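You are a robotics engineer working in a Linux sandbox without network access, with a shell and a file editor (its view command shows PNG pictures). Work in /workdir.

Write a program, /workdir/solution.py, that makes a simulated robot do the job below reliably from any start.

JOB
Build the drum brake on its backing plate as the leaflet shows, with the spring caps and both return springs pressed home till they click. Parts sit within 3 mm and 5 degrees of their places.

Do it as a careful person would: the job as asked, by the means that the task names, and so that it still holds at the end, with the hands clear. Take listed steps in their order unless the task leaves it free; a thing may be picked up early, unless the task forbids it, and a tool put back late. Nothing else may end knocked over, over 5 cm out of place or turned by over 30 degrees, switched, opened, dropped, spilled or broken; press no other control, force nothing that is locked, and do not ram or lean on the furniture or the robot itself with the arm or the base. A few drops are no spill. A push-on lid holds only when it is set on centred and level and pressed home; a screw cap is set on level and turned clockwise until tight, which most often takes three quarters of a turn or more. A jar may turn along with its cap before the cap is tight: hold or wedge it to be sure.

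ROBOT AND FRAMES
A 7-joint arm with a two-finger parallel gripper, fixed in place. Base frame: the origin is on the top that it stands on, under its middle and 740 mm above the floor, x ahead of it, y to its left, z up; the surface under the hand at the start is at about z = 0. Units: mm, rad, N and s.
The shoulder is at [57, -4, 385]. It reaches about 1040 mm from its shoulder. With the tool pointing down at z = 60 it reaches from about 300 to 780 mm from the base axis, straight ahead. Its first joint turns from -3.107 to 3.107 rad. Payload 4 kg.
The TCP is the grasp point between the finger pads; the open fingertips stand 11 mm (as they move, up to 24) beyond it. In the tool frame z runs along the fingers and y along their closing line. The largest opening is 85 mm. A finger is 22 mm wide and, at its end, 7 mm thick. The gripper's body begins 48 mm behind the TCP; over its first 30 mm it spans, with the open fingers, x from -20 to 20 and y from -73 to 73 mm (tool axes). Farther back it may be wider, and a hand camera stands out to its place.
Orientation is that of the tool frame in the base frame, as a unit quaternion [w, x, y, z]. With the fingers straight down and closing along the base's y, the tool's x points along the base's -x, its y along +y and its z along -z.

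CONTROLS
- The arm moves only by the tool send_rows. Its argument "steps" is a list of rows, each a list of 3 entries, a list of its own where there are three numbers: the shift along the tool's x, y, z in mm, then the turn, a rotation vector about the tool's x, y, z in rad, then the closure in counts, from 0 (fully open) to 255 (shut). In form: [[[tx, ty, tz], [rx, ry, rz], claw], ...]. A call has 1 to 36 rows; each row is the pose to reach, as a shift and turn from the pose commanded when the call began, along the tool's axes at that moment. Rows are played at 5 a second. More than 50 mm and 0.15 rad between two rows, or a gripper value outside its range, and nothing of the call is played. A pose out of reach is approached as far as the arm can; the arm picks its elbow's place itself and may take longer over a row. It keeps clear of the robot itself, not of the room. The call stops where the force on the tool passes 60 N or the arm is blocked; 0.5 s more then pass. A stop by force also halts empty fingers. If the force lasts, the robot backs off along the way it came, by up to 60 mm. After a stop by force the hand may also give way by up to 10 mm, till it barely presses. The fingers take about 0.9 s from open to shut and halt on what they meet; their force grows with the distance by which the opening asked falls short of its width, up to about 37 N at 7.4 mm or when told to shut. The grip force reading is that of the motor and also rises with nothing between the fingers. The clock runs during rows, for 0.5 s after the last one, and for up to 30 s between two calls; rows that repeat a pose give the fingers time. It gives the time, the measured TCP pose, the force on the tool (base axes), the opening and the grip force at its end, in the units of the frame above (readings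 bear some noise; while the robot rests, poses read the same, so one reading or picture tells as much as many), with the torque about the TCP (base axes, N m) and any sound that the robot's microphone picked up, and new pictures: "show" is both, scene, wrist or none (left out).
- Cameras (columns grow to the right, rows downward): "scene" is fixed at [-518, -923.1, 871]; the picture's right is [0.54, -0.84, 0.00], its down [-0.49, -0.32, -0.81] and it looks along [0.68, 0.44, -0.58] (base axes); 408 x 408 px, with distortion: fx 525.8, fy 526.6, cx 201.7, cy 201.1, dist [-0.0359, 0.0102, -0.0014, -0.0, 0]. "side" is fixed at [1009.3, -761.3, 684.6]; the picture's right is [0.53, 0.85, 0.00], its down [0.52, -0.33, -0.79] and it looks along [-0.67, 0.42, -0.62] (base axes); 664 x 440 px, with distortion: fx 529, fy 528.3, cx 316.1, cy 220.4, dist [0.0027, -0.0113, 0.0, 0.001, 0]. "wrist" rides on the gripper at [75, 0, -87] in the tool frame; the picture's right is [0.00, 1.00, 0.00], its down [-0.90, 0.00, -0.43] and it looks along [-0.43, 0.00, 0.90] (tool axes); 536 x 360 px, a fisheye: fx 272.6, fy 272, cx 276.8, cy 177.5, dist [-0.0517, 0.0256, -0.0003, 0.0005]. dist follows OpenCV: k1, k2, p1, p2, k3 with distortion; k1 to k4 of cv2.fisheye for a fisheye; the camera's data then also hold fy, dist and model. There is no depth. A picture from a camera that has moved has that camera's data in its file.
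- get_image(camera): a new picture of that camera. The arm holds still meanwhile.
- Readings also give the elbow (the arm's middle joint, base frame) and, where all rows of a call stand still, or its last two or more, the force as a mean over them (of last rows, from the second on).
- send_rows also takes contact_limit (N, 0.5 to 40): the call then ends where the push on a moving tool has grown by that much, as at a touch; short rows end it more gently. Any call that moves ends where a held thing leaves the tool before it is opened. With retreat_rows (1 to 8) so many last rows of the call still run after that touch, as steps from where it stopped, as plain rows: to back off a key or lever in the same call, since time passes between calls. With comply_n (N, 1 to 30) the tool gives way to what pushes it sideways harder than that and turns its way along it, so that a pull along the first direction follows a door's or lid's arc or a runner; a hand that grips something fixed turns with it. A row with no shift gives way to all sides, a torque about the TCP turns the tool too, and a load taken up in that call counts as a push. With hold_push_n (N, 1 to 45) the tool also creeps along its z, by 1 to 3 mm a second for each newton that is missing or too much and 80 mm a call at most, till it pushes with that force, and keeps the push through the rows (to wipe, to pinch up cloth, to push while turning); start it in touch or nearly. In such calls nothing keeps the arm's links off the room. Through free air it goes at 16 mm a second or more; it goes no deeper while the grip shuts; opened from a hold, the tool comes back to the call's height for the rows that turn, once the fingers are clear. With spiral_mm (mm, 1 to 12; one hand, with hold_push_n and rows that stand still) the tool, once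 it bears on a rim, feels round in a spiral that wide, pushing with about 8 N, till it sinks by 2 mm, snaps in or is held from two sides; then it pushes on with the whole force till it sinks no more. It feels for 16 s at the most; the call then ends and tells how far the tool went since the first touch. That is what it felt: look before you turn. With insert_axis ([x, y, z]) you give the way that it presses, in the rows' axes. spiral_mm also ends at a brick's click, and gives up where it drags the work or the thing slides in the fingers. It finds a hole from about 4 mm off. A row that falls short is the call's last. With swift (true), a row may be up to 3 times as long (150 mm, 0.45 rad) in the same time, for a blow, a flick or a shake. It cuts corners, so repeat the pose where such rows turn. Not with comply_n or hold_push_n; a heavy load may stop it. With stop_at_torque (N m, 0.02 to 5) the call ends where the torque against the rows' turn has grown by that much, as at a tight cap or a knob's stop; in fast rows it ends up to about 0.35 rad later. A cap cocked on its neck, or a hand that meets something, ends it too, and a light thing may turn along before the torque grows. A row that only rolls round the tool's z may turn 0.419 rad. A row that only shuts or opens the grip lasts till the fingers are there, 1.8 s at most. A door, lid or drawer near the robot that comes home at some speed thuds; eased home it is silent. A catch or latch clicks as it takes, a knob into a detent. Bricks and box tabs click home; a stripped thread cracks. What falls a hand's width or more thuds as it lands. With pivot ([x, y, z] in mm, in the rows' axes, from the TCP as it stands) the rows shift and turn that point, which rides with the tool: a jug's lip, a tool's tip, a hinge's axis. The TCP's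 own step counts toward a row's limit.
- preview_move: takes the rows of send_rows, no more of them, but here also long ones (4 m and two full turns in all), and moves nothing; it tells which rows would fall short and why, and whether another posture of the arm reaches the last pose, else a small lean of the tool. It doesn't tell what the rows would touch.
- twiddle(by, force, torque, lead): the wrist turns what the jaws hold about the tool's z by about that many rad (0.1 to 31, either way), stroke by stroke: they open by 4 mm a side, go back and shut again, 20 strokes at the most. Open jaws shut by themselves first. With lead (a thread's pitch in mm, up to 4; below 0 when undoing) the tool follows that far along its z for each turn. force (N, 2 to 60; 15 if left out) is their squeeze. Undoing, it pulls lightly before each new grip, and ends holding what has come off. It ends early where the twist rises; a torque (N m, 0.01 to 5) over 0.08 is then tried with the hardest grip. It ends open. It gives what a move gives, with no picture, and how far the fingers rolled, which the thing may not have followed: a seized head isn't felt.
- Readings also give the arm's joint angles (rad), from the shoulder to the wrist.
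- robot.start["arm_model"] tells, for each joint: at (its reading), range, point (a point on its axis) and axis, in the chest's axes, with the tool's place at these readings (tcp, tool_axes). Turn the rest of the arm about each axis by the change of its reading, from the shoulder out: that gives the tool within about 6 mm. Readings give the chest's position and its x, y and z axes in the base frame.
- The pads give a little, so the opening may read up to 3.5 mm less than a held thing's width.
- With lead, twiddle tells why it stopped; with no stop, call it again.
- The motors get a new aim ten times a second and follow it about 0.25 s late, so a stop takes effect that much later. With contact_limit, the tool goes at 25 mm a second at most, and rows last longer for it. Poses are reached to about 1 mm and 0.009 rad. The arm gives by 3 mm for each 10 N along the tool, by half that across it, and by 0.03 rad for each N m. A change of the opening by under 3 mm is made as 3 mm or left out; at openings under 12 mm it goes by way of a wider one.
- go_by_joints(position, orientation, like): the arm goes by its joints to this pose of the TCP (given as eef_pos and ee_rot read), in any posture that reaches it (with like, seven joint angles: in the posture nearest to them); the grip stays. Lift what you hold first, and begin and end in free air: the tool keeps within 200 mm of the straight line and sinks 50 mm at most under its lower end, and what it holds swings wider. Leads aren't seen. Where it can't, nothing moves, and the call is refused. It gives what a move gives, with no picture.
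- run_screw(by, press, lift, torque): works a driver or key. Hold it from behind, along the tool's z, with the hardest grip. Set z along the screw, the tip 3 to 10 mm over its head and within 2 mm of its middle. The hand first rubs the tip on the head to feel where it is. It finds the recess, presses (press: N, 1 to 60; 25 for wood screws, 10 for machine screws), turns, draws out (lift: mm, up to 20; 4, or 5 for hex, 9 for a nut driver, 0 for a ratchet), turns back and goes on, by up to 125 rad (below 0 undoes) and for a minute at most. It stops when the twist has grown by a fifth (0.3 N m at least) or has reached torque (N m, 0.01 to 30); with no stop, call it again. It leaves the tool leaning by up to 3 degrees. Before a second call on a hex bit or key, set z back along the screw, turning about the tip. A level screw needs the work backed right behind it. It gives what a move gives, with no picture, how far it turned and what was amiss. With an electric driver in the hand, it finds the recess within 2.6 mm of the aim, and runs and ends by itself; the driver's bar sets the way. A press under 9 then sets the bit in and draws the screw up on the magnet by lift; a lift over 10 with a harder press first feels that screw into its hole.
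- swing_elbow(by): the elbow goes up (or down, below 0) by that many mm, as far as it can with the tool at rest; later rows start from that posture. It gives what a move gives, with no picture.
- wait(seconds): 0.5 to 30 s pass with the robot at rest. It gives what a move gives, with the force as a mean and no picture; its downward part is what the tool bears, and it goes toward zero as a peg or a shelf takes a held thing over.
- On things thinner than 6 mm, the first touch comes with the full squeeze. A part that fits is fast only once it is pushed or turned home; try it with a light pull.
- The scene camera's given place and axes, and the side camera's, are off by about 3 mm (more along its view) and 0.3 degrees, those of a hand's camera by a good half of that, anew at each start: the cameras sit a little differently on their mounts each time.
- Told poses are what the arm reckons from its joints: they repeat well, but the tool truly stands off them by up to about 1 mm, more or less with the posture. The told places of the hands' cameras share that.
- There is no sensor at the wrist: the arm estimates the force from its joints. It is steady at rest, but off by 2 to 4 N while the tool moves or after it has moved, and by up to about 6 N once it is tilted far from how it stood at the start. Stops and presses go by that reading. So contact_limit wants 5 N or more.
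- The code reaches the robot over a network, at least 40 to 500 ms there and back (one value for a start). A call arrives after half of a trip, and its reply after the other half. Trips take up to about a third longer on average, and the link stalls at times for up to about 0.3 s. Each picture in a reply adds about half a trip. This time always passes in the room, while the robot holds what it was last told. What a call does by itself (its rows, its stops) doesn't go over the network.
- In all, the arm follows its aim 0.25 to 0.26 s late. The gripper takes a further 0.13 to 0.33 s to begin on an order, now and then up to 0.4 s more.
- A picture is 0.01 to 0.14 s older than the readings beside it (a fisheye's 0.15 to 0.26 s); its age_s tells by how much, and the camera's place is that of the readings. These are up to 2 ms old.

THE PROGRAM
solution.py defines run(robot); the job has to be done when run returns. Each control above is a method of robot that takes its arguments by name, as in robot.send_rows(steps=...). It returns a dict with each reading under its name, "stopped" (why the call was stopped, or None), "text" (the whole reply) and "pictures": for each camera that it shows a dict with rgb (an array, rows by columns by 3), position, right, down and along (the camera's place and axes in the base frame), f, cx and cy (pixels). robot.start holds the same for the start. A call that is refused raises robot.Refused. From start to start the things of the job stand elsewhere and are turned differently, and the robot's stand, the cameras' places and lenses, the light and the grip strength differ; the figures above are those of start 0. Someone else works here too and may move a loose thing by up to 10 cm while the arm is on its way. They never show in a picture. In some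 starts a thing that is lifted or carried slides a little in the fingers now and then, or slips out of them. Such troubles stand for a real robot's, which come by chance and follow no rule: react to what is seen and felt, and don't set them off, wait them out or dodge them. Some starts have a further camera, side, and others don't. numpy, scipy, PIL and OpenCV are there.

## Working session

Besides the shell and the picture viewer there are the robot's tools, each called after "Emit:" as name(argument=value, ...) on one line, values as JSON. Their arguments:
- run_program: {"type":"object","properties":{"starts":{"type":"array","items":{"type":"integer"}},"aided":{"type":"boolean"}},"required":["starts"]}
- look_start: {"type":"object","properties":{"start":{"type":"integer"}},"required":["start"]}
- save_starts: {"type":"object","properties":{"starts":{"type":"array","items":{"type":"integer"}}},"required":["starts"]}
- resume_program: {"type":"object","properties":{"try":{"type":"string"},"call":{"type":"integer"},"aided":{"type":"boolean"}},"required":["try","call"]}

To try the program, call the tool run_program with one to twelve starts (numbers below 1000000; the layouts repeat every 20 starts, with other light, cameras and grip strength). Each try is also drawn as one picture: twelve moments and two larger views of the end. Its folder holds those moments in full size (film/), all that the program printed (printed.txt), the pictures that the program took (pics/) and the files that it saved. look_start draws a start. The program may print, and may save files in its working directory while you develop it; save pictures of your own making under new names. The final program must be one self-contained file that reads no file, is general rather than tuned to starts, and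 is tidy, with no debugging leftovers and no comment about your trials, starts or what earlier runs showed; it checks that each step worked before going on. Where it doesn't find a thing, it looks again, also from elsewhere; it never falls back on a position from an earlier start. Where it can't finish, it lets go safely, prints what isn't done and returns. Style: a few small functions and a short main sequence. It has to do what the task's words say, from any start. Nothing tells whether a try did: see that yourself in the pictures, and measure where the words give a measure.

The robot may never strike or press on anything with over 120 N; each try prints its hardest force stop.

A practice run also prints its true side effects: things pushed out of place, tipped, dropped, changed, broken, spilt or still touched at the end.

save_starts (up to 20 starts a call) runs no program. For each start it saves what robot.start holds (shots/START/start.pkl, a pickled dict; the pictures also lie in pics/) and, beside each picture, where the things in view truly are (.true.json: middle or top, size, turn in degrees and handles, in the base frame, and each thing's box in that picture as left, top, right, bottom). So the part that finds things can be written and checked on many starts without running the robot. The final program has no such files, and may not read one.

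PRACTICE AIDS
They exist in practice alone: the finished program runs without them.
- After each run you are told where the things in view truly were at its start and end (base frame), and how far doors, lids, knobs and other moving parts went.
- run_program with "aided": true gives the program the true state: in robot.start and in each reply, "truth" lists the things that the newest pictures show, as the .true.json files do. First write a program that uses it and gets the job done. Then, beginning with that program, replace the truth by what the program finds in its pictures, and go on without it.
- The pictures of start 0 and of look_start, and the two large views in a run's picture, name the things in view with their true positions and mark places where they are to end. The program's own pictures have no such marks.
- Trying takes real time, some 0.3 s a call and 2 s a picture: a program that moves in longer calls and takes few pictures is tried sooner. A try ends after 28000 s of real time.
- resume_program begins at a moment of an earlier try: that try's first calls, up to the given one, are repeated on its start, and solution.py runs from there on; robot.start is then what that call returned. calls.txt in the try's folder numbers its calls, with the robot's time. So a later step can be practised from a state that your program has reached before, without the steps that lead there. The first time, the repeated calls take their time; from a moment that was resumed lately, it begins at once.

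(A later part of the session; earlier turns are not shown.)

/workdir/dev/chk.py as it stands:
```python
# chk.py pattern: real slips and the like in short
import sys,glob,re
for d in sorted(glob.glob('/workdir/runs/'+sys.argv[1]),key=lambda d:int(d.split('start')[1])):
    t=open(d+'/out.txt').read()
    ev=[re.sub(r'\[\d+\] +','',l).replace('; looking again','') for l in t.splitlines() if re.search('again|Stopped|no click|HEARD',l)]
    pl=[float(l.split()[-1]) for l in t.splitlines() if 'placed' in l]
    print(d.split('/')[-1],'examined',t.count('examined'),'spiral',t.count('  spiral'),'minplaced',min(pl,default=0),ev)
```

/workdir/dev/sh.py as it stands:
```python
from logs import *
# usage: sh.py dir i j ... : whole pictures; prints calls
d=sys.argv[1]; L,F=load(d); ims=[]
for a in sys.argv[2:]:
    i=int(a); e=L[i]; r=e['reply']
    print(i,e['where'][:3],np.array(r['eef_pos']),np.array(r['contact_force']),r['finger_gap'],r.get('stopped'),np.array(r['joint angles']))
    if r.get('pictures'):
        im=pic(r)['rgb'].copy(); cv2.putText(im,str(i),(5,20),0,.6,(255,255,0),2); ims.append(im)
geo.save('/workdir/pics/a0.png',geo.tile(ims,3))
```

Emit:
run_program(starts=[45,46,47,48,49,50,51,52,53,54,55,56])

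```text
start 45: the program ran to its end; ended at 636 s after 252 calls; force stops 0; side effects: none; picture: runs/016_start45/film.png
truly, at the start (base frame, mm): brake cam middle [310.0, 625.0, 30.0], turned 90.0 degrees; leading brakeshoe middle [402.0, 129.0, 27.0], turned 90.0 degrees; anchor pin middle [370.0, 600.0, 26.0], turned 90.0 degrees; steady spring middle [310.0, 40.0, 20.0], turned 90.0 degrees; trailing brakeshoe middle [403.0, 511.0, 27.0], turned 90.0 degrees; anchor pin middle [370.0, 652.0, 26.0], turned 90.0 degrees; steady spring middle [310.0, -12.0, 20.0], turned 90.0 degrees; spring cap middle [367.0, 40.0, 17.0], turned 90.0 degrees; return spring middle [472.0, 15.0, 25.0], turned 180.0 degrees; spring cap middle [367.0, -12.0, 17.0], turned 90.0 degrees; return spring middle [472.0, 625.0, 25.0], turned 180.0 degrees; backing plate middle [395.0, 320.0, 47.0], turned 90.0 degrees; brake board middle [405.0, 320.0, 12.0], turned 90.0 degrees
truly, at the end (base frame, mm): brake cam middle [318.0, 320.0, 53.0], turned 90.0 degrees; leading brakeshoe middle [393.0, 268.0, 51.0], turned 90.0 degrees; anchor pin middle [471.0, 302.0, 50.0], turned 89.0 degrees; steady spring middle [395.0, 394.0, 61.0], turned 89.0 degrees; trailing brakeshoe middle [393.0, 373.0, 51.0], turned 90.0 degrees; anchor pin middle [471.0, 338.0, 50.0], turned 90.0 degrees; steady spring middle [396.0, 244.0, 61.0], turned 91.0 degrees; spring cap middle [395.0, 395.0, 74.0], turned 88.0 degrees; return spring middle [341.0, 320.0, 54.0], turned 90.0 degrees; spring cap middle [395.0, 245.0, 74.0], turned 90.0 degrees; return spring middle [449.0, 320.0, 54.0], turned 90.0 degrees; backing plate middle [395.0, 320.0, 47.0], turned 90.0 degrees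; brake board middle [405.0, 320.0, 12.0], turned 90.0 degrees; brake leaflet middle [117.0, 359.0, 133.0], turned 92.0 degrees

start 46: the program ran to its end; ended at 641 s after 253 calls; force stops 0; side effects: none; picture: runs/016_start46/film.png
truly, at the start (base frame, mm): brake cam middle [675.0, -260.0, 30.0], turned 0.0 degrees; leading brakeshoe middle [179.0, -352.0, 27.0], turned 0.0 degrees; anchor pin middle [650.0, -320.0, 26.0], turned 0.0 degrees; steady spring middle [90.0, -260.0, 20.0], turned 0.0 degrees; trailing brakeshoe middle [560.0, -353.0, 27.0], turned 0.0 degrees; anchor pin middle [702.0, -320.0, 26.0], turned 0.0 degrees; steady spring middle [38.0, -260.0, 20.0], turned 0.0 degrees; spring cap middle [90.0, -317.0, 17.0], turned 0.0 degrees; return spring middle [65.0, -422.0, 25.0], turned 90.0 degrees; spring cap middle [38.0, -317.0, 17.0], turned 0.0 degrees; return spring middle [675.0, -422.0, 25.0], turned 90.0 degrees; brake leaflet middle [409.0, -92.0, 133.0], turned 2.0 degrees; backing plate middle [370.0, -345.0, 47.0], turned 0.0 degrees; brake board middle [370.0, -355.0, 12.0], turned 0.0 degrees
truly, at the end (base frame, mm): brake cam middle [370.0, -268.0, 53.0], turned 0.0 degrees; leading brakeshoe middle [318.0, -343.0, 51.0], turned 0.0 degrees; anchor pin middle [352.0, -421.0, 50.0], turned 1.0 degrees; steady spring middle [445.0, -345.0, 61.0], turned -9.0 degrees; trailing brakeshoe middle [423.0, -342.0, 51.0], turned 0.0 degrees; anchor pin middle [388.0, -421.0, 50.0], turned -1.0 degrees; steady spring middle [295.0, -345.0, 61.0], turned 3.0 degrees; spring cap middle [445.0, -345.0, 74.0], turned 13.0 degrees; return spring middle [370.0, -291.0, 54.0], turned 0.0 degrees;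 spring cap middle [295.0, -345.0, 74.0], turned -3.0 degrees; return spring middle [370.0, -399.0, 54.0], turned 0.0 degrees; backing plate middle [370.0, -345.0, 47.0], turned 0.0 degrees; brake board middle [370.0, -355.0, 12.0], turned 0.0 degrees; brake leaflet middle [409.0, -92.0, 133.0], turned 2.0 degrees

start 47: the program ran to its end; ended at 595 s after 249 calls; force stops 0; side effects: none; picture: runs/016_start47/film.png
truly, at the start (base frame, mm): brake cam middle [675.0, -260.0, 30.0], turned 0.0 degrees; leading brakeshoe middle [179.0, -352.0, 27.0], turned 0.0 degrees; anchor pin middle [650.0, -320.0, 26.0], turned 0.0 degrees; steady spring middle [90.0, -260.0, 20.0], turned 0.0 degrees; trailing brakeshoe middle [561.0, -352.0, 27.0], turned 0.0 degrees; anchor pin middle [702.0, -320.0, 26.0], turned 0.0 degrees; steady spring middle [38.0, -260.0, 20.0], turned 0.0 degrees; spring cap middle [90.0, -317.0, 17.0], turned 0.0 degrees; return spring middle [65.0, -422.0, 25.0], turned 90.0 degrees; spring cap middle [38.0, -317.0, 17.0], turned 0.0 degrees; return spring middle [675.0, -422.0, 25.0], turned 90.0 degrees; backing plate middle [370.0, -345.0, 47.0], turned 0.0 degrees; brake board middle [370.0, -355.0, 12.0], turned 0.0 degrees
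truly, at the end (base frame, mm): brake cam middle [371.0, -267.0, 53.0], turned -1.0 degrees; leading brakeshoe middle [318.0, -343.0, 51.0], turned 0.0 degrees; anchor pin middle [352.0, -421.0, 50.0], turned 0.0 degrees; steady spring middle [445.0, -345.0, 61.0], turned 1.0 degrees; trailing brakeshoe middle [423.0, -343.0, 51.0], turned 0.0 degrees; anchor pin middle [388.0, -421.0, 50.0], turned 0.0 degrees; steady spring middle [295.0, -346.0, 61.0], turned 1.0 degrees; spring cap middle [445.0, -345.0, 74.0], turned -1.0 degrees; return spring middle [370.0, -291.0, 54.0], turned 0.0 degrees; spring cap middle [295.0, -345.0, 74.0], turned 0.0 degrees; return spring middle [370.0, -399.0, 54.0], turned 0.0 degrees; backing plate middle [370.0, -345.0, 47.0], turned 0.0 degrees; brake board middle [370.0, -355.0, 12.0], turned 0.0 degrees; brake leaflet middle [351.0, -57.0, 133.0], turned -9.0 degrees

start 48: the program ran to its end; ended at 622 s after 254 calls; force stops 0; side effects: none; picture: runs/016_start48/film.png
truly, at the start (base frame, mm): brake cam middle [310.0, 625.0, 30.0], turned 90.0 degrees; leading brakeshoe middle [402.0, 129.0, 27.0], turned 90.0 degrees; anchor pin middle [370.0, 600.0, 26.0], turned 90.0 degrees; steady spring middle [310.0, 40.0, 20.0], turned 90.0 degrees; trailing brakeshoe middle [403.0, 511.0, 27.0], turned 90.0 degrees; anchor pin middle [370.0, 652.0, 26.0], turned 90.0 degrees; steady spring middle [310.0, -12.0, 20.0], turned 90.0 degrees; spring cap middle [367.0, 40.0, 17.0], turned 90.0 degrees; return spring middle [472.0, 15.0, 25.0], turned 180.0 degrees; spring cap middle [367.0, -12.0, 17.0], turned 90.0 degrees; return spring middle [472.0, 625.0, 25.0], turned 180.0 degrees; brake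 leaflet middle [130.0, 385.0, 133.0], turned 86.0 degrees; backing plate middle [395.0, 320.0, 47.0], turned 90.0 degrees; brake board middle [405.0, 320.0, 12.0], turned 90.0 degrees
truly, at the end (base frame, mm): brake cam middle [317.0, 320.0, 53.0], turned 90.0 degrees; leading brakeshoe middle [393.0, 268.0, 51.0], turned 90.0 degrees; anchor pin middle [472.0, 302.0, 50.0], turned 90.0 degrees; steady spring middle [396.0, 395.0, 61.0], turned 86.0 degrees; trailing brakeshoe middle [393.0, 373.0, 51.0], turned 90.0 degrees; anchor pin middle [472.0, 339.0, 50.0], turned 90.0 degrees; steady spring middle [395.0, 245.0, 61.0], turned 91.0 degrees; spring cap middle [395.0, 395.0, 74.0], turned 90.0 degrees; return spring middle [341.0, 320.0, 54.0], turned 90.0 degrees; spring cap middle [395.0, 245.0, 74.0], turned 89.0 degrees; return spring middle [449.0, 320.0, 54.0], turned 90.0 degrees; backing plate middle [395.0, 320.0, 47.0], turned 90.0 degrees; brake board middle [405.0, 320.0, 12.0], turned 90.0 degrees; brake leaflet middle [130.0, 385.0, 133.0], turned 86.0 degrees

start 49: the program ran to its end; ended at 671 s after 253 calls; force stops 0; side effects: none; picture: runs/016_start49/film.png
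truly, at the start (base frame, mm): brake cam middle [675.0, -260.0, 30.0], turned 0.0 degrees; leading brakeshoe middle [179.0, -352.0, 27.0], turned 0.0 degrees; anchor pin middle [650.0, -320.0, 26.0], turned 0.0 degrees; steady spring middle [90.0, -260.0, 20.0], turned 0.0 degrees; trailing brakeshoe middle [560.0, -353.0, 27.0], turned 0.0 degrees; anchor pin middle [702.0, -320.0, 26.0], turned 0.0 degrees; steady spring middle [38.0, -260.0, 20.0], turned 0.0 degrees; spring cap middle [90.0, -317.0, 17.0], turned 0.0 degrees; return spring middle [65.0, -422.0, 25.0], turned 90.0 degrees; spring cap middle [38.0, -317.0, 17.0], turned 0.0 degrees; return spring middle [675.0, -422.0, 25.0], turned 90.0 degrees; brake leaflet middle [445.0, -57.0, 133.0], turned -8.0 degrees; backing plate middle [370.0, -345.0, 47.0], turned 0.0 degrees; brake board middle [370.0, -355.0, 12.0], turned 0.0 degrees
truly, at the end (base frame, mm): brake cam middle [370.0, -268.0, 53.0], turned -1.0 degrees; leading brakeshoe middle [317.0, -343.0, 51.0], turned 0.0 degrees; anchor pin middle [352.0, -421.0, 50.0], turned 0.0 degrees; steady spring middle [445.0, -345.0, 61.0], turned 1.0 degrees; trailing brakeshoe middle [423.0, -343.0, 51.0], turned 0.0 degrees; anchor pin middle [388.0, -421.0, 50.0], turned 1.0 degrees; steady spring middle [296.0, -346.0, 61.0], turned 2.0 degrees; spring cap middle [445.0, -346.0, 74.0], turned 0.0 degrees; return spring middle [370.0, -291.0, 54.0], turned 0.0 degrees; spring cap middle [295.0, -345.0, 74.0], turned -1.0 degrees; return spring middle [370.0, -399.0, 54.0], turned 0.0 degrees; backing plate middle [370.0, -345.0, 47.0], turned 0.0 degrees; brake board middle [370.0, -355.0, 12.0], turned 0.0 degrees; brake leaflet middle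 [445.0, -57.0, 133.0], turned -8.0 degrees

start 50: the program ran to its end; ended at 652 s after 254 calls; force stops 0; side effects: none; picture: runs/016_start50/film.png
truly, at the start (base frame, mm): brake cam middle [675.0, -260.0, 30.0], turned 0.0 degrees; leading brakeshoe middle [179.0, -352.0, 27.0], turned 0.0 degrees; anchor pin middle [650.0, -320.0, 26.0], turned 0.0 degrees; steady spring middle [90.0, -260.0, 20.0], turned 0.0 degrees; trailing brakeshoe middle [560.0, -353.0, 27.0], turned 0.0 degrees; anchor pin middle [702.0, -320.0, 26.0], turned 0.0 degrees; steady spring middle [38.0, -260.0, 20.0], turned 0.0 degrees; spring cap middle [90.0, -317.0, 17.0], turned 0.0 degrees; return spring middle [65.0, -422.0, 25.0], turned 90.0 degrees; spring cap middle [38.0, -317.0, 17.0], turned 0.0 degrees; return spring middle [675.0, -422.0, 25.0], turned 90.0 degrees; backing plate middle [370.0, -345.0, 47.0], turned 0.0 degrees; brake board middle [370.0, -355.0, 12.0], turned 0.0 degrees; brake leaflet middle [439.0, -71.0, 133.0], turned 7.0 degrees
truly, at the end (base frame, mm): brake cam middle [370.0, -268.0, 53.0], turned -1.0 degrees; leading brakeshoe middle [318.0, -343.0, 51.0], turned 0.0 degrees; anchor pin middle [352.0, -422.0, 50.0], turned 0.0 degrees; steady spring middle [445.0, -345.0, 61.0], turned -15.0 degrees; trailing brakeshoe middle [423.0, -343.0, 51.0], turned 0.0 degrees; anchor pin middle [388.0, -421.0, 50.0], turned 0.0 degrees; steady spring middle [295.0, -345.0, 61.0], turned -2.0 degrees; spring cap middle [445.0, -345.0, 74.0], turned 1.0 degrees; return spring middle [370.0, -291.0, 54.0], turned 0.0 degrees; spring cap middle [295.0, -345.0, 74.0], turned -2.0 degrees; return spring middle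 [370.0, -399.0, 54.0], turned 0.0 degrees; backing plate middle [370.0, -345.0, 47.0], turned 0.0 degrees; brake board middle [370.0, -355.0, 12.0], turned 0.0 degrees; brake leaflet middle [439.0, -71.0, 133.0], turned 7.0 degrees

start 51: the program ran to its end; ended at 909 s after 349 calls; force stops 0; side effects: none; picture: runs/016_start51/film.png
truly, at the start (base frame, mm): brake cam middle [675.0, -260.0, 30.0], turned 0.0 degrees; leading brakeshoe middle [179.0, -352.0, 27.0], turned 0.0 degrees; anchor pin middle [650.0, -320.0, 26.0], turned 0.0 degrees; steady spring middle [90.0, -260.0, 20.0], turned 0.0 degrees; trailing brakeshoe middle [560.0, -353.0, 27.0], turned 0.0 degrees; anchor pin middle [702.0, -320.0, 26.0], turned 0.0 degrees; steady spring middle [38.0, -260.0, 20.0], turned 0.0 degrees; spring cap middle [90.0, -317.0, 17.0], turned 0.0 degrees; return spring middle [65.0, -422.0, 25.0], turned 90.0 degrees; spring cap middle [38.0, -317.0, 17.0], turned 0.0 degrees; return spring middle [675.0, -422.0, 25.0], turned 90.0 degrees; backing plate middle [370.0, -345.0, 47.0], turned 0.0 degrees; brake board middle [370.0, -355.0, 12.0], turned 0.0 degrees; brake leaflet middle [433.0, -80.0, 133.0], turned 6.0 degrees
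truly, at the end (base frame, mm): brake cam middle [370.0, -268.0, 53.0], turned -1.0 degrees; leading brakeshoe middle [318.0, -343.0, 51.0], turned 0.0 degrees; anchor pin middle [388.0, -421.0, 50.0], turned -4.0 degrees; steady spring middle [445.0, -345.0, 61.0], turned -2.0 degrees; trailing brakeshoe middle [423.0, -342.0, 51.0], turned 0.0 degrees; anchor pin middle [352.0, -421.0, 50.0], turned -9.0 degrees; steady spring middle [295.0, -346.0, 61.0], turned -1.0 degrees; spring cap middle [445.0, -345.0, 74.0], turned -9.0 degrees; return spring middle [370.0, -291.0, 54.0], turned 0.0 degrees; spring cap middle [295.0, -345.0, 74.0], turned 0.0 degrees; return spring middle [370.0, -399.0, 54.0], turned 0.0 degrees; backing plate middle [370.0, -345.0, 47.0], turned 0.0 degrees; brake board middle [370.0, -355.0, 12.0], turned 0.0 degrees; brake leaflet middle [433.0, -80.0, 133.0], turned 6.0 degrees

start 52: the program ran to its end; ended at 678 s after 274 calls; force stops 0; side effects: none; picture: runs/016_start52/film.png
truly, at the start (base frame, mm): brake cam middle [675.0, -260.0, 30.0], turned 0.0 degrees; leading brakeshoe middle [179.0, -352.0, 27.0], turned 0.0 degrees; anchor pin middle [650.0, -320.0, 26.0], turned 0.0 degrees; steady spring middle [90.0, -260.0, 20.0], turned 0.0 degrees; trailing brakeshoe middle [560.0, -353.0, 27.0], turned 0.0 degrees; anchor pin middle [702.0, -320.0, 26.0], turned 0.0 degrees; steady spring middle [38.0, -260.0, 20.0], turned 0.0 degrees; spring cap middle [90.0, -317.0, 17.0], turned 0.0 degrees; return spring middle [65.0, -422.0, 25.0], turned 90.0 degrees; spring cap middle [38.0, -317.0, 17.0], turned 0.0 degrees; return spring middle [675.0, -422.0, 25.0], turned 90.0 degrees;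 backing plate middle [370.0, -345.0, 47.0], turned 0.0 degrees; brake board middle [370.0, -355.0, 12.0], turned 0.0 degrees
truly, at the end (base frame, mm): brake cam middle [370.0, -267.0, 53.0], turned 0.0 degrees; leading brakeshoe middle [317.0, -343.0, 51.0], turned 0.0 degrees; anchor pin middle [352.0, -421.0, 50.0], turned 1.0 degrees; steady spring middle [445.0, -345.0, 61.0], turned 1.0 degrees; trailing brakeshoe middle [423.0, -343.0, 51.0], turned 0.0 degrees; anchor pin middle [388.0, -421.0, 50.0], turned 16.0 degrees; steady spring middle [295.0, -344.0, 61.0], turned -3.0 degrees; spring cap middle [445.0, -345.0, 74.0], turned -1.0 degrees; return spring middle [370.0, -291.0, 54.0], turned 0.0 degrees; spring cap middle [295.0, -345.0, 74.0], turned -1.0 degrees; return spring middle [370.0, -399.0, 54.0], turned 0.0 degrees; backing plate middle [370.0, -345.0, 47.0], turned 0.0 degrees; brake board middle [370.0, -355.0, 12.0], turned 0.0 degrees; brake leaflet middle [489.0, -79.0, 133.0], turned 1.0 degrees

start 53: the program ran to its end; ended at 604 s after 258 calls; force stops 0; side effects: none; picture: runs/016_start53/film.png
truly, at the start (base frame, mm): brake cam middle [310.0, 625.0, 30.0], turned 90.0 degrees; leading brakeshoe middle [402.0, 130.0, 27.0], turned 90.0 degrees; anchor pin middle [370.0, 600.0, 26.0], turned 90.0 degrees; steady spring middle [310.0, 40.0, 20.0], turned 90.0 degrees; trailing brakeshoe middle [402.0, 511.0, 27.0], turned 90.0 degrees; anchor pin middle [370.0, 652.0, 26.0], turned 90.0 degrees; steady spring middle [310.0, -12.0, 20.0], turned 90.0 degrees; spring cap middle [367.0, 40.0, 17.0], turned 90.0 degrees; return spring middle [472.0, 15.0, 25.0], turned 180.0 degrees;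 spring cap middle [367.0, -12.0, 17.0], turned 90.0 degrees; return spring middle [472.0, 625.0, 25.0], turned 180.0 degrees; backing plate middle [395.0, 320.0, 47.0], turned 90.0 degrees; brake leaflet middle [103.0, 361.0, 133.0], turned 92.0 degrees; brake board middle [405.0, 320.0, 12.0], turned 90.0 degrees
truly, at the end (base frame, mm): brake cam middle [317.0, 320.0, 53.0], turned 90.0 degrees; leading brakeshoe middle [393.0, 267.0, 51.0], turned 90.0 degrees; anchor pin middle [471.0, 302.0, 50.0], turned 93.0 degrees; steady spring middle [395.0, 394.0, 61.0], turned 85.0 degrees; trailing brakeshoe middle [392.0, 373.0, 51.0], turned 90.0 degrees; anchor pin middle [471.0, 339.0, 50.0], turned 91.0 degrees; steady spring middle [395.0, 245.0, 61.0], turned 82.0 degrees; spring cap middle [395.0, 395.0, 74.0], turned 87.0 degrees; return spring middle [341.0, 320.0, 54.0], turned 90.0 degrees; spring cap middle [395.0, 245.0, 74.0], turned 86.0 degrees; return spring middle [449.0, 320.0, 54.0], turned 90.0 degrees; backing plate middle [395.0, 320.0, 47.0], turned 90.0 degrees; brake board middle [405.0, 320.0, 12.0], turned 90.0 degrees; brake leaflet middle [103.0, 361.0, 133.0], turned 92.0 degrees

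start 54: the program ran to its end; ended at 758 s after 284 calls; force stops 0; side effects: none; picture: runs/016_start54/film.png
truly, at the start (base frame, mm): brake cam middle [675.0, -260.0, 30.0], turned 0.0 degrees; leading brakeshoe middle [179.0, -352.0, 27.0], turned 0.0 degrees; anchor pin middle [650.0, -320.0, 26.0], turned 0.0 degrees; steady spring middle [90.0, -260.0, 20.0], turned 0.0 degrees; trailing brakeshoe middle [560.0, -353.0, 27.0], turned 0.0 degrees; anchor pin middle [702.0, -320.0, 26.0], turned 0.0 degrees; steady spring middle [38.0, -260.0, 20.0], turned 0.0 degrees; spring cap middle [90.0, -317.0, 17.0], turned 0.0 degrees; return spring middle [65.0, -422.0, 25.0], turned 90.0 degrees; spring cap middle [38.0, -317.0, 17.0], turned 0.0 degrees; return spring middle [675.0, -422.0, 25.0], turned 90.0 degrees; backing plate middle [370.0, -345.0, 47.0], turned 0.0 degrees
truly, at the end (base frame, mm): brake cam middle [371.0, -268.0, 53.0], turned -1.0 degrees; leading brakeshoe middle [318.0, -343.0, 51.0], turned -1.0 degrees; anchor pin middle [352.0, -422.0, 50.0], turned 0.0 degrees; steady spring middle [445.0, -347.0, 61.0], turned -4.0 degrees; trailing brakeshoe middle [423.0, -343.0, 51.0], turned 0.0 degrees; anchor pin middle [388.0, -421.0, 50.0], turned -1.0 degrees; steady spring middle [295.0, -346.0, 61.0], turned -2.0 degrees; spring cap middle [445.0, -346.0, 74.0], turned 3.0 degrees; return spring middle [370.0, -292.0, 54.0], turned 0.0 degrees; spring cap middle [295.0, -345.0, 74.0], turned 94.0 degrees; return spring middle [370.0, -400.0, 54.0], turned 0.0 degrees; backing plate middle [370.0, -346.0, 47.0], turned 0.0 degrees; brake board middle [370.0, -355.0, 12.0], turned 0.0 degrees; brake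 leaflet middle [463.0, -80.0, 133.0], turned 6.0 degrees

start 55: the program ran to its end; ended at 661 s after 157 calls; force stops 0; side effects: none; picture: runs/016_start55/film.png
truly, at the start (base frame, mm): brake cam middle [675.0, -260.0, 30.0], turned 0.0 degrees; leading brakeshoe middle [179.0, -352.0, 27.0], turned 0.0 degrees; anchor pin middle [650.0, -320.0, 26.0], turned 0.0 degrees; steady spring middle [90.0, -260.0, 20.0], turned 0.0 degrees; trailing brakeshoe middle [560.0, -353.0, 27.0], turned 0.0 degrees; anchor pin middle [702.0, -320.0, 26.0], turned 0.0 degrees; steady spring middle [38.0, -260.0, 20.0], turned 0.0 degrees; spring cap middle [90.0, -317.0, 17.0], turned 0.0 degrees; return spring middle [65.0, -422.0, 25.0], turned 90.0 degrees; spring cap middle [38.0, -317.0, 17.0], turned 0.0 degrees; return spring middle [675.0, -422.0, 25.0], turned 90.0 degrees; brake leaflet middle [484.0, -92.0, 133.0], turned -2.0 degrees; backing plate middle [370.0, -345.0, 47.0], turned 0.0 degrees; brake board middle [370.0, -355.0, 12.0], turned 0.0 degrees
truly, at the end (base frame, mm): brake cam middle [370.0, -267.0, 53.0], turned -1.0 degrees; leading brakeshoe middle [257.0, -346.0, 37.0], turned 7.0 degrees; anchor pin middle [650.0, -320.0, 26.0], turned 0.0 degrees; steady spring middle [90.0, -260.0, 20.0], turned 0.0 degrees; trailing brakeshoe middle [560.0, -353.0, 27.0], turned 0.0 degrees; anchor pin middle [702.0, -320.0, 26.0], turned 0.0 degrees; steady spring middle [38.0, -260.0, 20.0], turned 0.0 degrees; spring cap middle [90.0, -317.0, 17.0], turned 0.0 degrees; return spring middle [65.0, -422.0, 25.0], turned 90.0 degrees; spring cap middle [38.0, -317.0, 17.0], turned 0.0 degrees; return spring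 middle [675.0, -422.0, 25.0], turned 90.0 degrees; backing plate middle [370.0, -345.0, 47.0], turned 0.0 degrees; brake board middle [370.0, -355.0, 12.0], turned 0.0 degrees; brake leaflet middle [484.0, -92.0, 133.0], turned -2.0 degrees; caliper board middle [240.0, -145.0, -182.0], turned 0.0 degrees

start 56: the program ran to its end; ended at 653 s after 254 calls; force stops 0; side effects: none; picture: runs/016_start56/film.png
truly, at the start (base frame, mm): brake cam middle [310.0, 625.0, 30.0], turned 90.0 degrees; leading brakeshoe middle [402.0, 129.0, 27.0], turned 90.0 degrees; anchor pin middle [370.0, 600.0, 26.0], turned 90.0 degrees; steady spring middle [310.0, 40.0, 20.0], turned 90.0 degrees; trailing brakeshoe middle [403.0, 511.0, 27.0], turned 90.0 degrees; anchor pin middle [370.0, 652.0, 26.0], turned 90.0 degrees; steady spring middle [310.0, -12.0, 20.0], turned 90.0 degrees; spring cap middle [367.0, 40.0, 17.0], turned 90.0 degrees; return spring middle [472.0, 15.0, 25.0], turned 180.0 degrees; spring cap middle [367.0, -12.0, 17.0], turned 90.0 degrees; return spring middle [472.0, 625.0, 25.0], turned 180.0 degrees; backing plate middle [395.0, 320.0, 47.0], turned 90.0 degrees; brake board middle [405.0, 320.0, 12.0], turned 90.0 degrees; brake leaflet middle [136.0, 357.0, 133.0], turned 90.0 degrees
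truly, at the end (base frame, mm): brake cam middle [317.0, 321.0, 53.0], turned 89.0 degrees; leading brakeshoe middle [393.0, 268.0, 51.0], turned 90.0 degrees; anchor pin middle [471.0, 302.0, 50.0], turned 91.0 degrees; steady spring middle [395.0, 396.0, 61.0], turned 84.0 degrees; trailing brakeshoe middle [393.0, 374.0, 51.0], turned 90.0 degrees; anchor pin middle [471.0, 339.0, 50.0], turned 91.0 degrees; steady spring middle [395.0, 245.0, 61.0], turned 86.0 degrees; spring cap middle [395.0, 395.0, 74.0], turned 90.0 degrees; return spring middle [341.0, 320.0, 54.0], turned 90.0 degrees; spring cap middle [395.0, 245.0, 74.0], turned 92.0 degrees; return spring middle [449.0, 320.0, 54.0], turned 90.0 degrees; backing plate middle [395.0, 320.0, 47.0], turned 90.0 degrees; brake board middle [405.0, 320.0, 12.0], turned 90.0 degrees; brake leaflet middle [136.0, 357.0, 133.0], turned 90.0 degrees
```

```bash
cd /workdir; python dev/chk.py '016*' | cut -c1-330; sed -n '/== leading/,$p' runs/016_start55/out.txt | cut -c1-200
```

```text
016_start45 examined 0 spiral 1 minplaced 0.525 []
016_start46 examined 0 spiral 0 minplaced 0.5 []
016_start47 examined 0 spiral 0 minplaced 0.629 []
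016_start48 examined 0 spiral 0 minplaced 0.526 []
016_start49 examined 0 spiral 0 minplaced 0.568 []
016_start50 examined 0 spiral 0 minplaced 0.59 []
016_start51 examined 7 spiral 0 minplaced 0.538 ['anchor pin: it slipped out of the fingers', 'anchor pin: it slipped out of the fingers', 'anchor pin: the fingers did not get round it', 'anchor pin: the fingers did not get round it', 'anchor pin: the fingers did not get round it', 'anchor pin: the fingers did not get round it',
016_start52 examined 1 spiral 0 minplaced 0.721 ['brake cam: it slipped out of the fingers']
016_start53 examined 0 spiral 0 minplaced 0.553 []
016_start54 examined 2 spiral 0 minplaced 0.538 ['spring cap: the fingers did not get round it', 'spring cap: the grip is not right']
016_start55 examined 13 spiral 0 minplaced 0.849 ['leading shoe: it slipped out of the fingers', 'leading shoe: the fingers did not get round it', 'leading shoe: the fingers did not get round it', 'leading shoe: the fingers did not get round it', 'leading shoe: the fingers did not get round it', 'leading shoe: the fingers did no
016_start56 examined 0 spiral 0 minplaced 0.622 []
[28] == leading shoe
[35]   found [([232.0, -355.0], 0.77, 0.79), ([139.0, -232.0], 0.25, 0.28)]
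[37]   seen [ 231.95 -355.16   12.  ] -0.008 0.916 0.171
[38]   at [ 232.19 -354.91   12.  ] 0.872 0.382
[39]   gap 39.2
[42]    STOP ['move:473', 'carry:682', 'place:730', 'fit_part:827', 'install:840'] stopped in row 9: the held thing left the tool; the commanded pose is now the measured one
[42] leading shoe: it slipped out of the fingers; looking again
[48]   sighted [([312.0, -337.0, 27.0], 0.74), ([240.0, -463.0, 15.0], 0.25), ([177.0, -275.0, 27.0], 0.2), ([192.0, -251.0, 15.0], 0.2), ([192.0, -428.0, 27.0], 0.18)]
[52]   examined [ 312.33 -336.78   27.5 ] [ 311.54 -337.95   27.5 ] 0.762 0.0 [ 315.18 -337.26   34.52] 0.172 0.756
[54]   seen [ 315.57 -336.95   34.61] 0.17 0.694 0.492
[55]   at [ 315.5  -336.62   34.58] 0.631 9.581
[55] leading shoe: the fingers did not get round it; looking again
[60]   examined [ 315.57 -336.95   34.61] [ 311.68 -337.12   46.46] 0.674 0.0 [ 314.98 -337.04   34.26] 0.174 0.755
[62]   seen [ 315.86 -336.9    34.49] 0.163 0.72 0.892
[63]   at [ 314.06 -335.35   33.95] 0.617 22.405
[63] leading shoe: the fingers did not get round it; looking again
[68]   examined [ 315.86 -336.9    34.49] [ 311.97 -337.03   46.45] 0.656 0.0 [ 314.76 -336.85   34.37] 0.176 0.744
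[70]   seen [ 315.04 -336.48   34.44] 0.18 0.655 0.467
[71]   at [ 315.16 -337.64   34.51] 0.641 26.63
[71] leading shoe: the fingers did not get round it; looking again
[76]   examined [ 315.04 -336.48   34.44] [ 311.4  -338.16   46.57] 0.661 0.0 [ 314.57 -337.82   34.69] 0.166 0.717
[78]   seen [ 315.16 -338.1    34.87] 0.15 0.714 0.656
[79]   at [ 314.78 -338.05   34.76] 0.602 25.821
[79] leading shoe: the fingers did not get round it; looking again
[84]   examined [ 315.16 -338.1    34.87] [ 311.28 -338.18   46.43] 0.66 0.0 [ 314.39 -338.55   34.83] 0.158 0.764
[86]   seen [ 314.84 -338.3    34.95] 0.152 0.688 0.511
[87]   at [ 314.91 -339.02   34.99] 0.607 26.928
[87] leading shoe: the fingers did not get round it; looking again
[92]   examined [ 314.84 -338.3    34.95] [ 311.15 -339.88   46.52] 0.659 0.0 [ 314.14 -339.24   34.19] 0.151 0.765
[94]   seen [ 314.59 -338.8    34.31] 0.15 0.66 0.628
[95]   at [ 314.84 -339.19   34.38] 0.58 27.233
[95] leading shoe: the fingers did not get round it; looking again
[100]   examined [ 314.59 -338.8    34.31] [ 310.9  -340.37   46.51] 0.668 0.0 [ 314.17 -339.67   35.03] 0.146 0.76
[102]   seen [ 314.68 -339.83   35.18] 0.141 0.673 0.533
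[103]   at [ 314.77 -340.01   35.21] 0.565 27.266
[103] leading shoe: the fingers did not get round it; looking again
[108]   examined [ 314.68 -339.83   35.18] [ 310.99 -341.37   50.48] 0.657 0.0 [ 314.26 -340.35   35.68] 0.14 0.773
[110]   seen [ 314.98 -340.55   35.89] 0.126 0.68 0.741
[111]   at [ 314.16 -337.77   35.62] 0.612 22.584
[111] leading shoe: the fingers did not get round it; looking again
[116]   examined [ 314.98 -340.55   35.89] [ 310.93 -339.04   46.33] 0.646 0.0 [ 313.19 -337.55   33.86] 0.169 0.756
[118]   seen [ 313.75 -336.4    33.98] 0.175 0.668 1.281
[119]   seen [ 313.82 -337.45   34.02] 0.168 0.654 1.049
[120]   at [ 314.18 -338.34   34.14] 0.628 27.196
[120] leading shoe: the fingers did not get round it; looking again
[125]   examined [ 313.82 -337.45   34.02] [ 310.15 -339.08   46.56] 0.661 0.0 [ 312.99 -338.69   32.68] 0.16 0.707
[127]   seen [ 314.76 -337.67   33.13] 0.154 0.663 2.041
[128]   seen [ 314.32 -337.85   33.02] 0.154 0.634 0.469
[129]   at [ 313.07 -338.18   32.69] 0.603 27.08
[129] leading shoe: the fingers did not get round it; looking again
[134]   examined [ 314.32 -337.85   33.02] [ 310.64 -339.43   46.55] 0.674 0.0 [ 313.06 -339.44   34.16] 0.15 0.756
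[136]   seen [ 313.63 -339.42   34.31] 0.141 0.645 0.568
[137]   at [ 313.93 -339.84   34.41] 0.617 26.791
[137] leading shoe: the fingers did not get round it; looking again
[142]   examined [ 313.63 -339.42   34.31] [ 309.74 -339.47   46.44] 0.67 0.0 [ 312.97 -340.08   34.06] 0.145 0.734
[144]   seen [ 313.33 -339.84   34.16] 0.142 0.583 0.437
[145]   at [ 313.4  -340.1    34.18] 0.624 27.551
[145] leading shoe: the fingers did not get round it; looking again
[150]   examined [ 313.33 -339.84   34.16] [ 309.63 -341.38   46.5 ] 0.671 0.0 [ 312.89 -340.74   34.18] 0.141 0.754
[152]   seen [ 313.64 -340.59   34.39] 0.133 0.59 0.768
[153]   at [ 313.18 -341.     34.27] 0.582 27.87
[153] leading shoe: the fingers did not get round it; looking again
[154] Stopped: the leading shoe could not be fitted. Not fitted: leading shoe, trailing shoe, anchor pin, anchor pin, steady spring, steady spring, spring cap, spring cap, return spring, return spring
[157] calls 158 real 1213.493 cpu 265.775
```

```bash
cd /workdir/dev; python sh.py 016_start55 50 52 54 55 62 63 70 71 79; cp ../pics/a0.png ../pics/a1.png; sed -n '/== anchor/,/== steady/p' ../runs/016_start51/out.txt | cut -c1-170;  sed -n '/== spring cap/,/== return/p' ../runs/016_start54/out.txt | grep -v press | cut -c1-170
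```

```text
50 ['move:473', 'look:497', 'examine:601'] [ 264.4 -350.5  159.7] [ 1.1 -2.1 -0.7] 84.8 None [-1.1   0.6  -0.07  1.97  0.07  0.57 -1.16]
52 ['move:473', 'look:497', 'examine:601'] [ 264.2 -350.1  159.8] [-0.9 -0.4  0.7] 84.8 None [-1.08  0.59 -0.05  1.97  0.05  0.57  0.45]
54 ['move:473', 'look:497', 'approach:642'] [ 230.3 -349.6   88. ] [0.1 0.9 0. ] 51.5 None [-1.53  0.78 -0.3   2.18 -0.35  0.12  0.27]
55 ['move:473', 'look:497', 'approach:651'] [ 230.8 -349.4   52.6] [-1.3  0.3  1.9] 51.5 stopped in row 12: the force on the tool changed by as much as was asked; the commanded pose now lies on the row's line, as far along as the tool got [-1.56  0.89 -0.33  2.17 -0.33  0.02  0.28]
62 ['move:473', 'look:497', 'approach:642'] [ 239.1 -376.3   91.1] [-0.2  0.4  1.3] 44.8 None [-1.5   0.78 -0.27  2.09 -0.3   0.2   0.55]
63 ['move:473', 'look:497', 'approach:651'] [ 238.7 -380.4   68.4] [-0.9  1.2  2.5] 44.8 stopped in row 10: the force on the tool changed by as much as was asked; the commanded pose now lies on the row's line, as far along as the tool got [-1.51  0.85 -0.28  2.08 -0.29  0.13  0.56]
70 ['move:473', 'look:497', 'approach:642'] [ 230.8 -321.6   87.2] [-0.7  0.4 -0.2] 44.8 None [-1.54  0.78 -0.34  2.26 -0.25  0.04 -0.19]
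71 ['move:473', 'look:497', 'approach:651'] [ 230.3 -321.3   68.6] [-1.   0.3 -1.2] 44.8 stopped in row 7: the force on the tool changed by as much as was asked; the commanded pose now lies on the row's line, as far along as the tool got [-1.54  0.83 -0.34  2.26 -0.24 -0.02 -0.19]
79 ['move:473', 'look:497', 'approach:651'] [ 232.3 -365.6   69.7] [-1.5 -0.4  1.3] 44.8 stopped in row 8: the force on the tool changed by as much as was asked; the commanded pose now lies on the row's line, as far along as the tool got [-1.54  0.84 -0.3   2.13 -0.27  0.09  0.38]
[68] == anchor pin
[75]   found [([702.0, -319.0], 0.7, 0.79), ([651.0, -319.0], 0.57, 0.77)]
[77]   seen [ 649.49 -320.29   12.  ] 0.008 0.78 1.659
[78]   seen [ 649.51 -320.09   12.  ] 0.016 0.756 0.2
[79]   at [ 650.11 -320.2    12.  ] 0.772 -0.376
[80]   gap 18.9
[81]    STOP ['move:473', 'pick:672', 'fit_part:826', 'install:840'] stopped in row 5: the held thing left the tool; the commanded pose is now the measured one
[82] anchor pin: it slipped out of the fingers; looking again
[88]   sighted [([699.0, -321.0, 22.0], 0.21), ([374.0, -269.0, 45.0], 0.2), ([651.0, -317.0, 10.0], 0.19), ([347.0, -217.0, 33.0], 0.18), ([-87.0, -250.0, 33.0], 0.18)]
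[94]   examined [ 699.26 -321.29   21.5 ] [ 701.25 -319.29   13.5 ] 0.627 0.0 [ 701.41 -320.12   11.86] -1.367 0.822
[96]   seen [ 701.5  -320.25   12.  ] 0.009 0.775 0.061
[97]   at [ 701.86 -320.08   12.  ] 0.75 0.626
[98]   gap 19.2
[101]    STOP ['move:473', 'carry:682', 'place:730', 'fit_part:827', 'install:840'] stopped in row 17: the held thing left the tool; the commanded pose is now the measure
[101] anchor pin: it slipped out of the fingers; looking again
[107]   sighted [([489.0, -380.0, 10.0], 0.32), ([651.0, -317.0, 10.0], 0.18), ([-76.0, -258.0, 45.0], 0.18), ([461.0, -196.0, 21.0], 0.15), ([561.0, -200.0, 33.0], 0.14)
[113]   examined [ 489.34 -380.09    9.5 ] [ 488.34 -381.09   13.5 ] 0.517 0.0 [ 488.59 -381.37   11.87] -0.213 0.831
[115]   seen [ 488.29 -381.82   12.  ] -1.545 0.8 0.58
[116]   at [ 488.57 -381.43   12.  ] 0.8 28.926
[116] anchor pin: the fingers did not get round it; looking again
[123]   examined [ 488.29 -381.82   12.  ] [ 488.77 -380.81   13.5 ] 0.721 0.0 [ 487.96 -381.15   10.83] -1.766 0.792
[125]   seen [ 488.59 -381.2    12.  ] -0.77 0.825 0.356
[126]   at [ 488.41 -381.58   12.  ] 0.679 8.926
[126] anchor pin: the fingers did not get round it; looking again
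[133]   examined [ 488.59 -381.2    12.  ] [ 488.22 -380.15   13.5 ] 0.748 0.0 [ 488.21 -381.07   11.11] -0.737 0.763
[135]   seen [ 487.78 -381.38   12.  ] -2.361 0.7 0.683
[136]   at [ 487.91 -381.31   12.  ] 0.696 29.026
[136] anchor pin: the fingers did not get round it; looking again
[143]   examined [ 487.78 -381.38   12.  ] [ 489.9  -382.09   17.5 ] 0.715 0.0 [ 488.34 -380.93   10.93] -2.565 0.769
[145]   seen [ 488.13 -381.27   12.  ] -1.197 0.775 0.553
[146]   at [ 488.43 -381.19   12.  ] 0.774 8.926
[146] anchor pin: the fingers did not get round it; looking again
[153]   examined [ 488.13 -381.27   12.  ] [ 488.23 -380.15   13.5 ] 0.723 0.0 [ 487.97 -381.1    10.92] -1.169 0.795
[155]   seen [ 488.92 -381.27   12.  ] -0.004 0.775 0.669
[156]   at [ 488.3  -381.43   12.  ] 0.75 0.426
[157]   gap 18.9
[161]   plate [ 0.18  0.61  0.    0.   -0.   -0.  ] 0.809
[163]   touch [0.12 0.07 0.9 ] 0.7
[166]   placed [ 0.22 -0.35  0.    0.    0.    0.  ] 0.73
[166] == anchor pin
[173]   found [([650.0, -320.0], 0.55, 0.76)]
[175]   seen [ 649.78 -320.23   12.  ] 0.021 0.75 0.634
[176]   at [ 649.84 -320.01   12.  ] 0.75 -0.076
[177]   gap 18.9
[181]   plate [ 0.03  0.42  0.    0.   -0.   -0.01] 0.692
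[183]   touch [-0.09 -0.07 -0.3 ] 1.7
[186]   placed [-0.53 -0.06 -0.   -0.    0.    0.06] 0.538
[186] == steady spring
[150] == spring cap
[157]   found [([39.0, -315.0], 0.75, 0.8), ([90.0, -317.0], 0.71, 0.57)]
[159]   seen [  38.21 -317.55   12.  ] 0.007 0.929 2.874
[160]   seen [  38.29 -317.41   12.  ] 0.014 0.857 0.169
[161]   at [  38.29 -317.41   12.  ] 0.0 0.063
[161] spring cap: the fingers did not get round it; looking again
[168]   examined [  38.29 -317.41   12.  ] [  77.87 -322.36   31.  ] 0.347 90.0 [  90.47 -320.26   17.79] 0.625 0.642
[170]   seen [  88.97 -318.73   16.97] 0.684 0.769 2.259
[171]   seen [  88.19 -318.37   16.97] 0.69 0.615 0.864
[172]   at [  87.69 -318.81   16.97] 0.51 0.09
[173]   gap 0.0
[174] spring cap: the grip is not right; looking again
[181]   sighted [([32.0, -371.0, 15.0], 0.79), ([91.0, -320.0, 15.0], 0.2), ([73.0, -377.0, 51.0], 0.11), ([125.0, -332.0, 51.0], 0.08), ([700.0, -321.0, 15.0], 0.03)]
[187]   hole 0.0
[187]   examined [  32.24 -370.53   15.  ] [  31.24 -370.02   11.  ] 0.891 0.0 [  31.55 -369.42   11.73] -0.459 0.803
[189]   seen [  31.45 -369.89   12.  ] -1.574 0.81 0.422
[190]   at [  31.79 -370.03   12.  ] 0.87 -0.039
[191]   gap 20.0
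[195]   plate [ 0.09 -0.35 -0.   -0.   -0.   -0.  ] 0.565
[197]   touch [-0.28  0.09  0.7 ] 1.4
[204]   placed [-0.36 -0.32  0.    0.    0.    0.  ] 0.9
[204] == spring cap
[210]   found [([90.0, -318.0], 0.64, 0.53)]
[212]   seen [  90.52 -318.52   12.  ] -0.005 0.905 0.644
[213]   at [  90.68 -317.94   12.  ] 0.815 0.363
[214]   gap 20.0
[218]   plate [ 0.72  0.7   0.    0.   -0.   -0.01] 0.346
[220]   touch [0.26 0.1  0.9 ] 0.7
[227]   placed [ 0.43  0.19 -0.   -0.   -0.   -0.  ] 0.9
[227] == return spring
```

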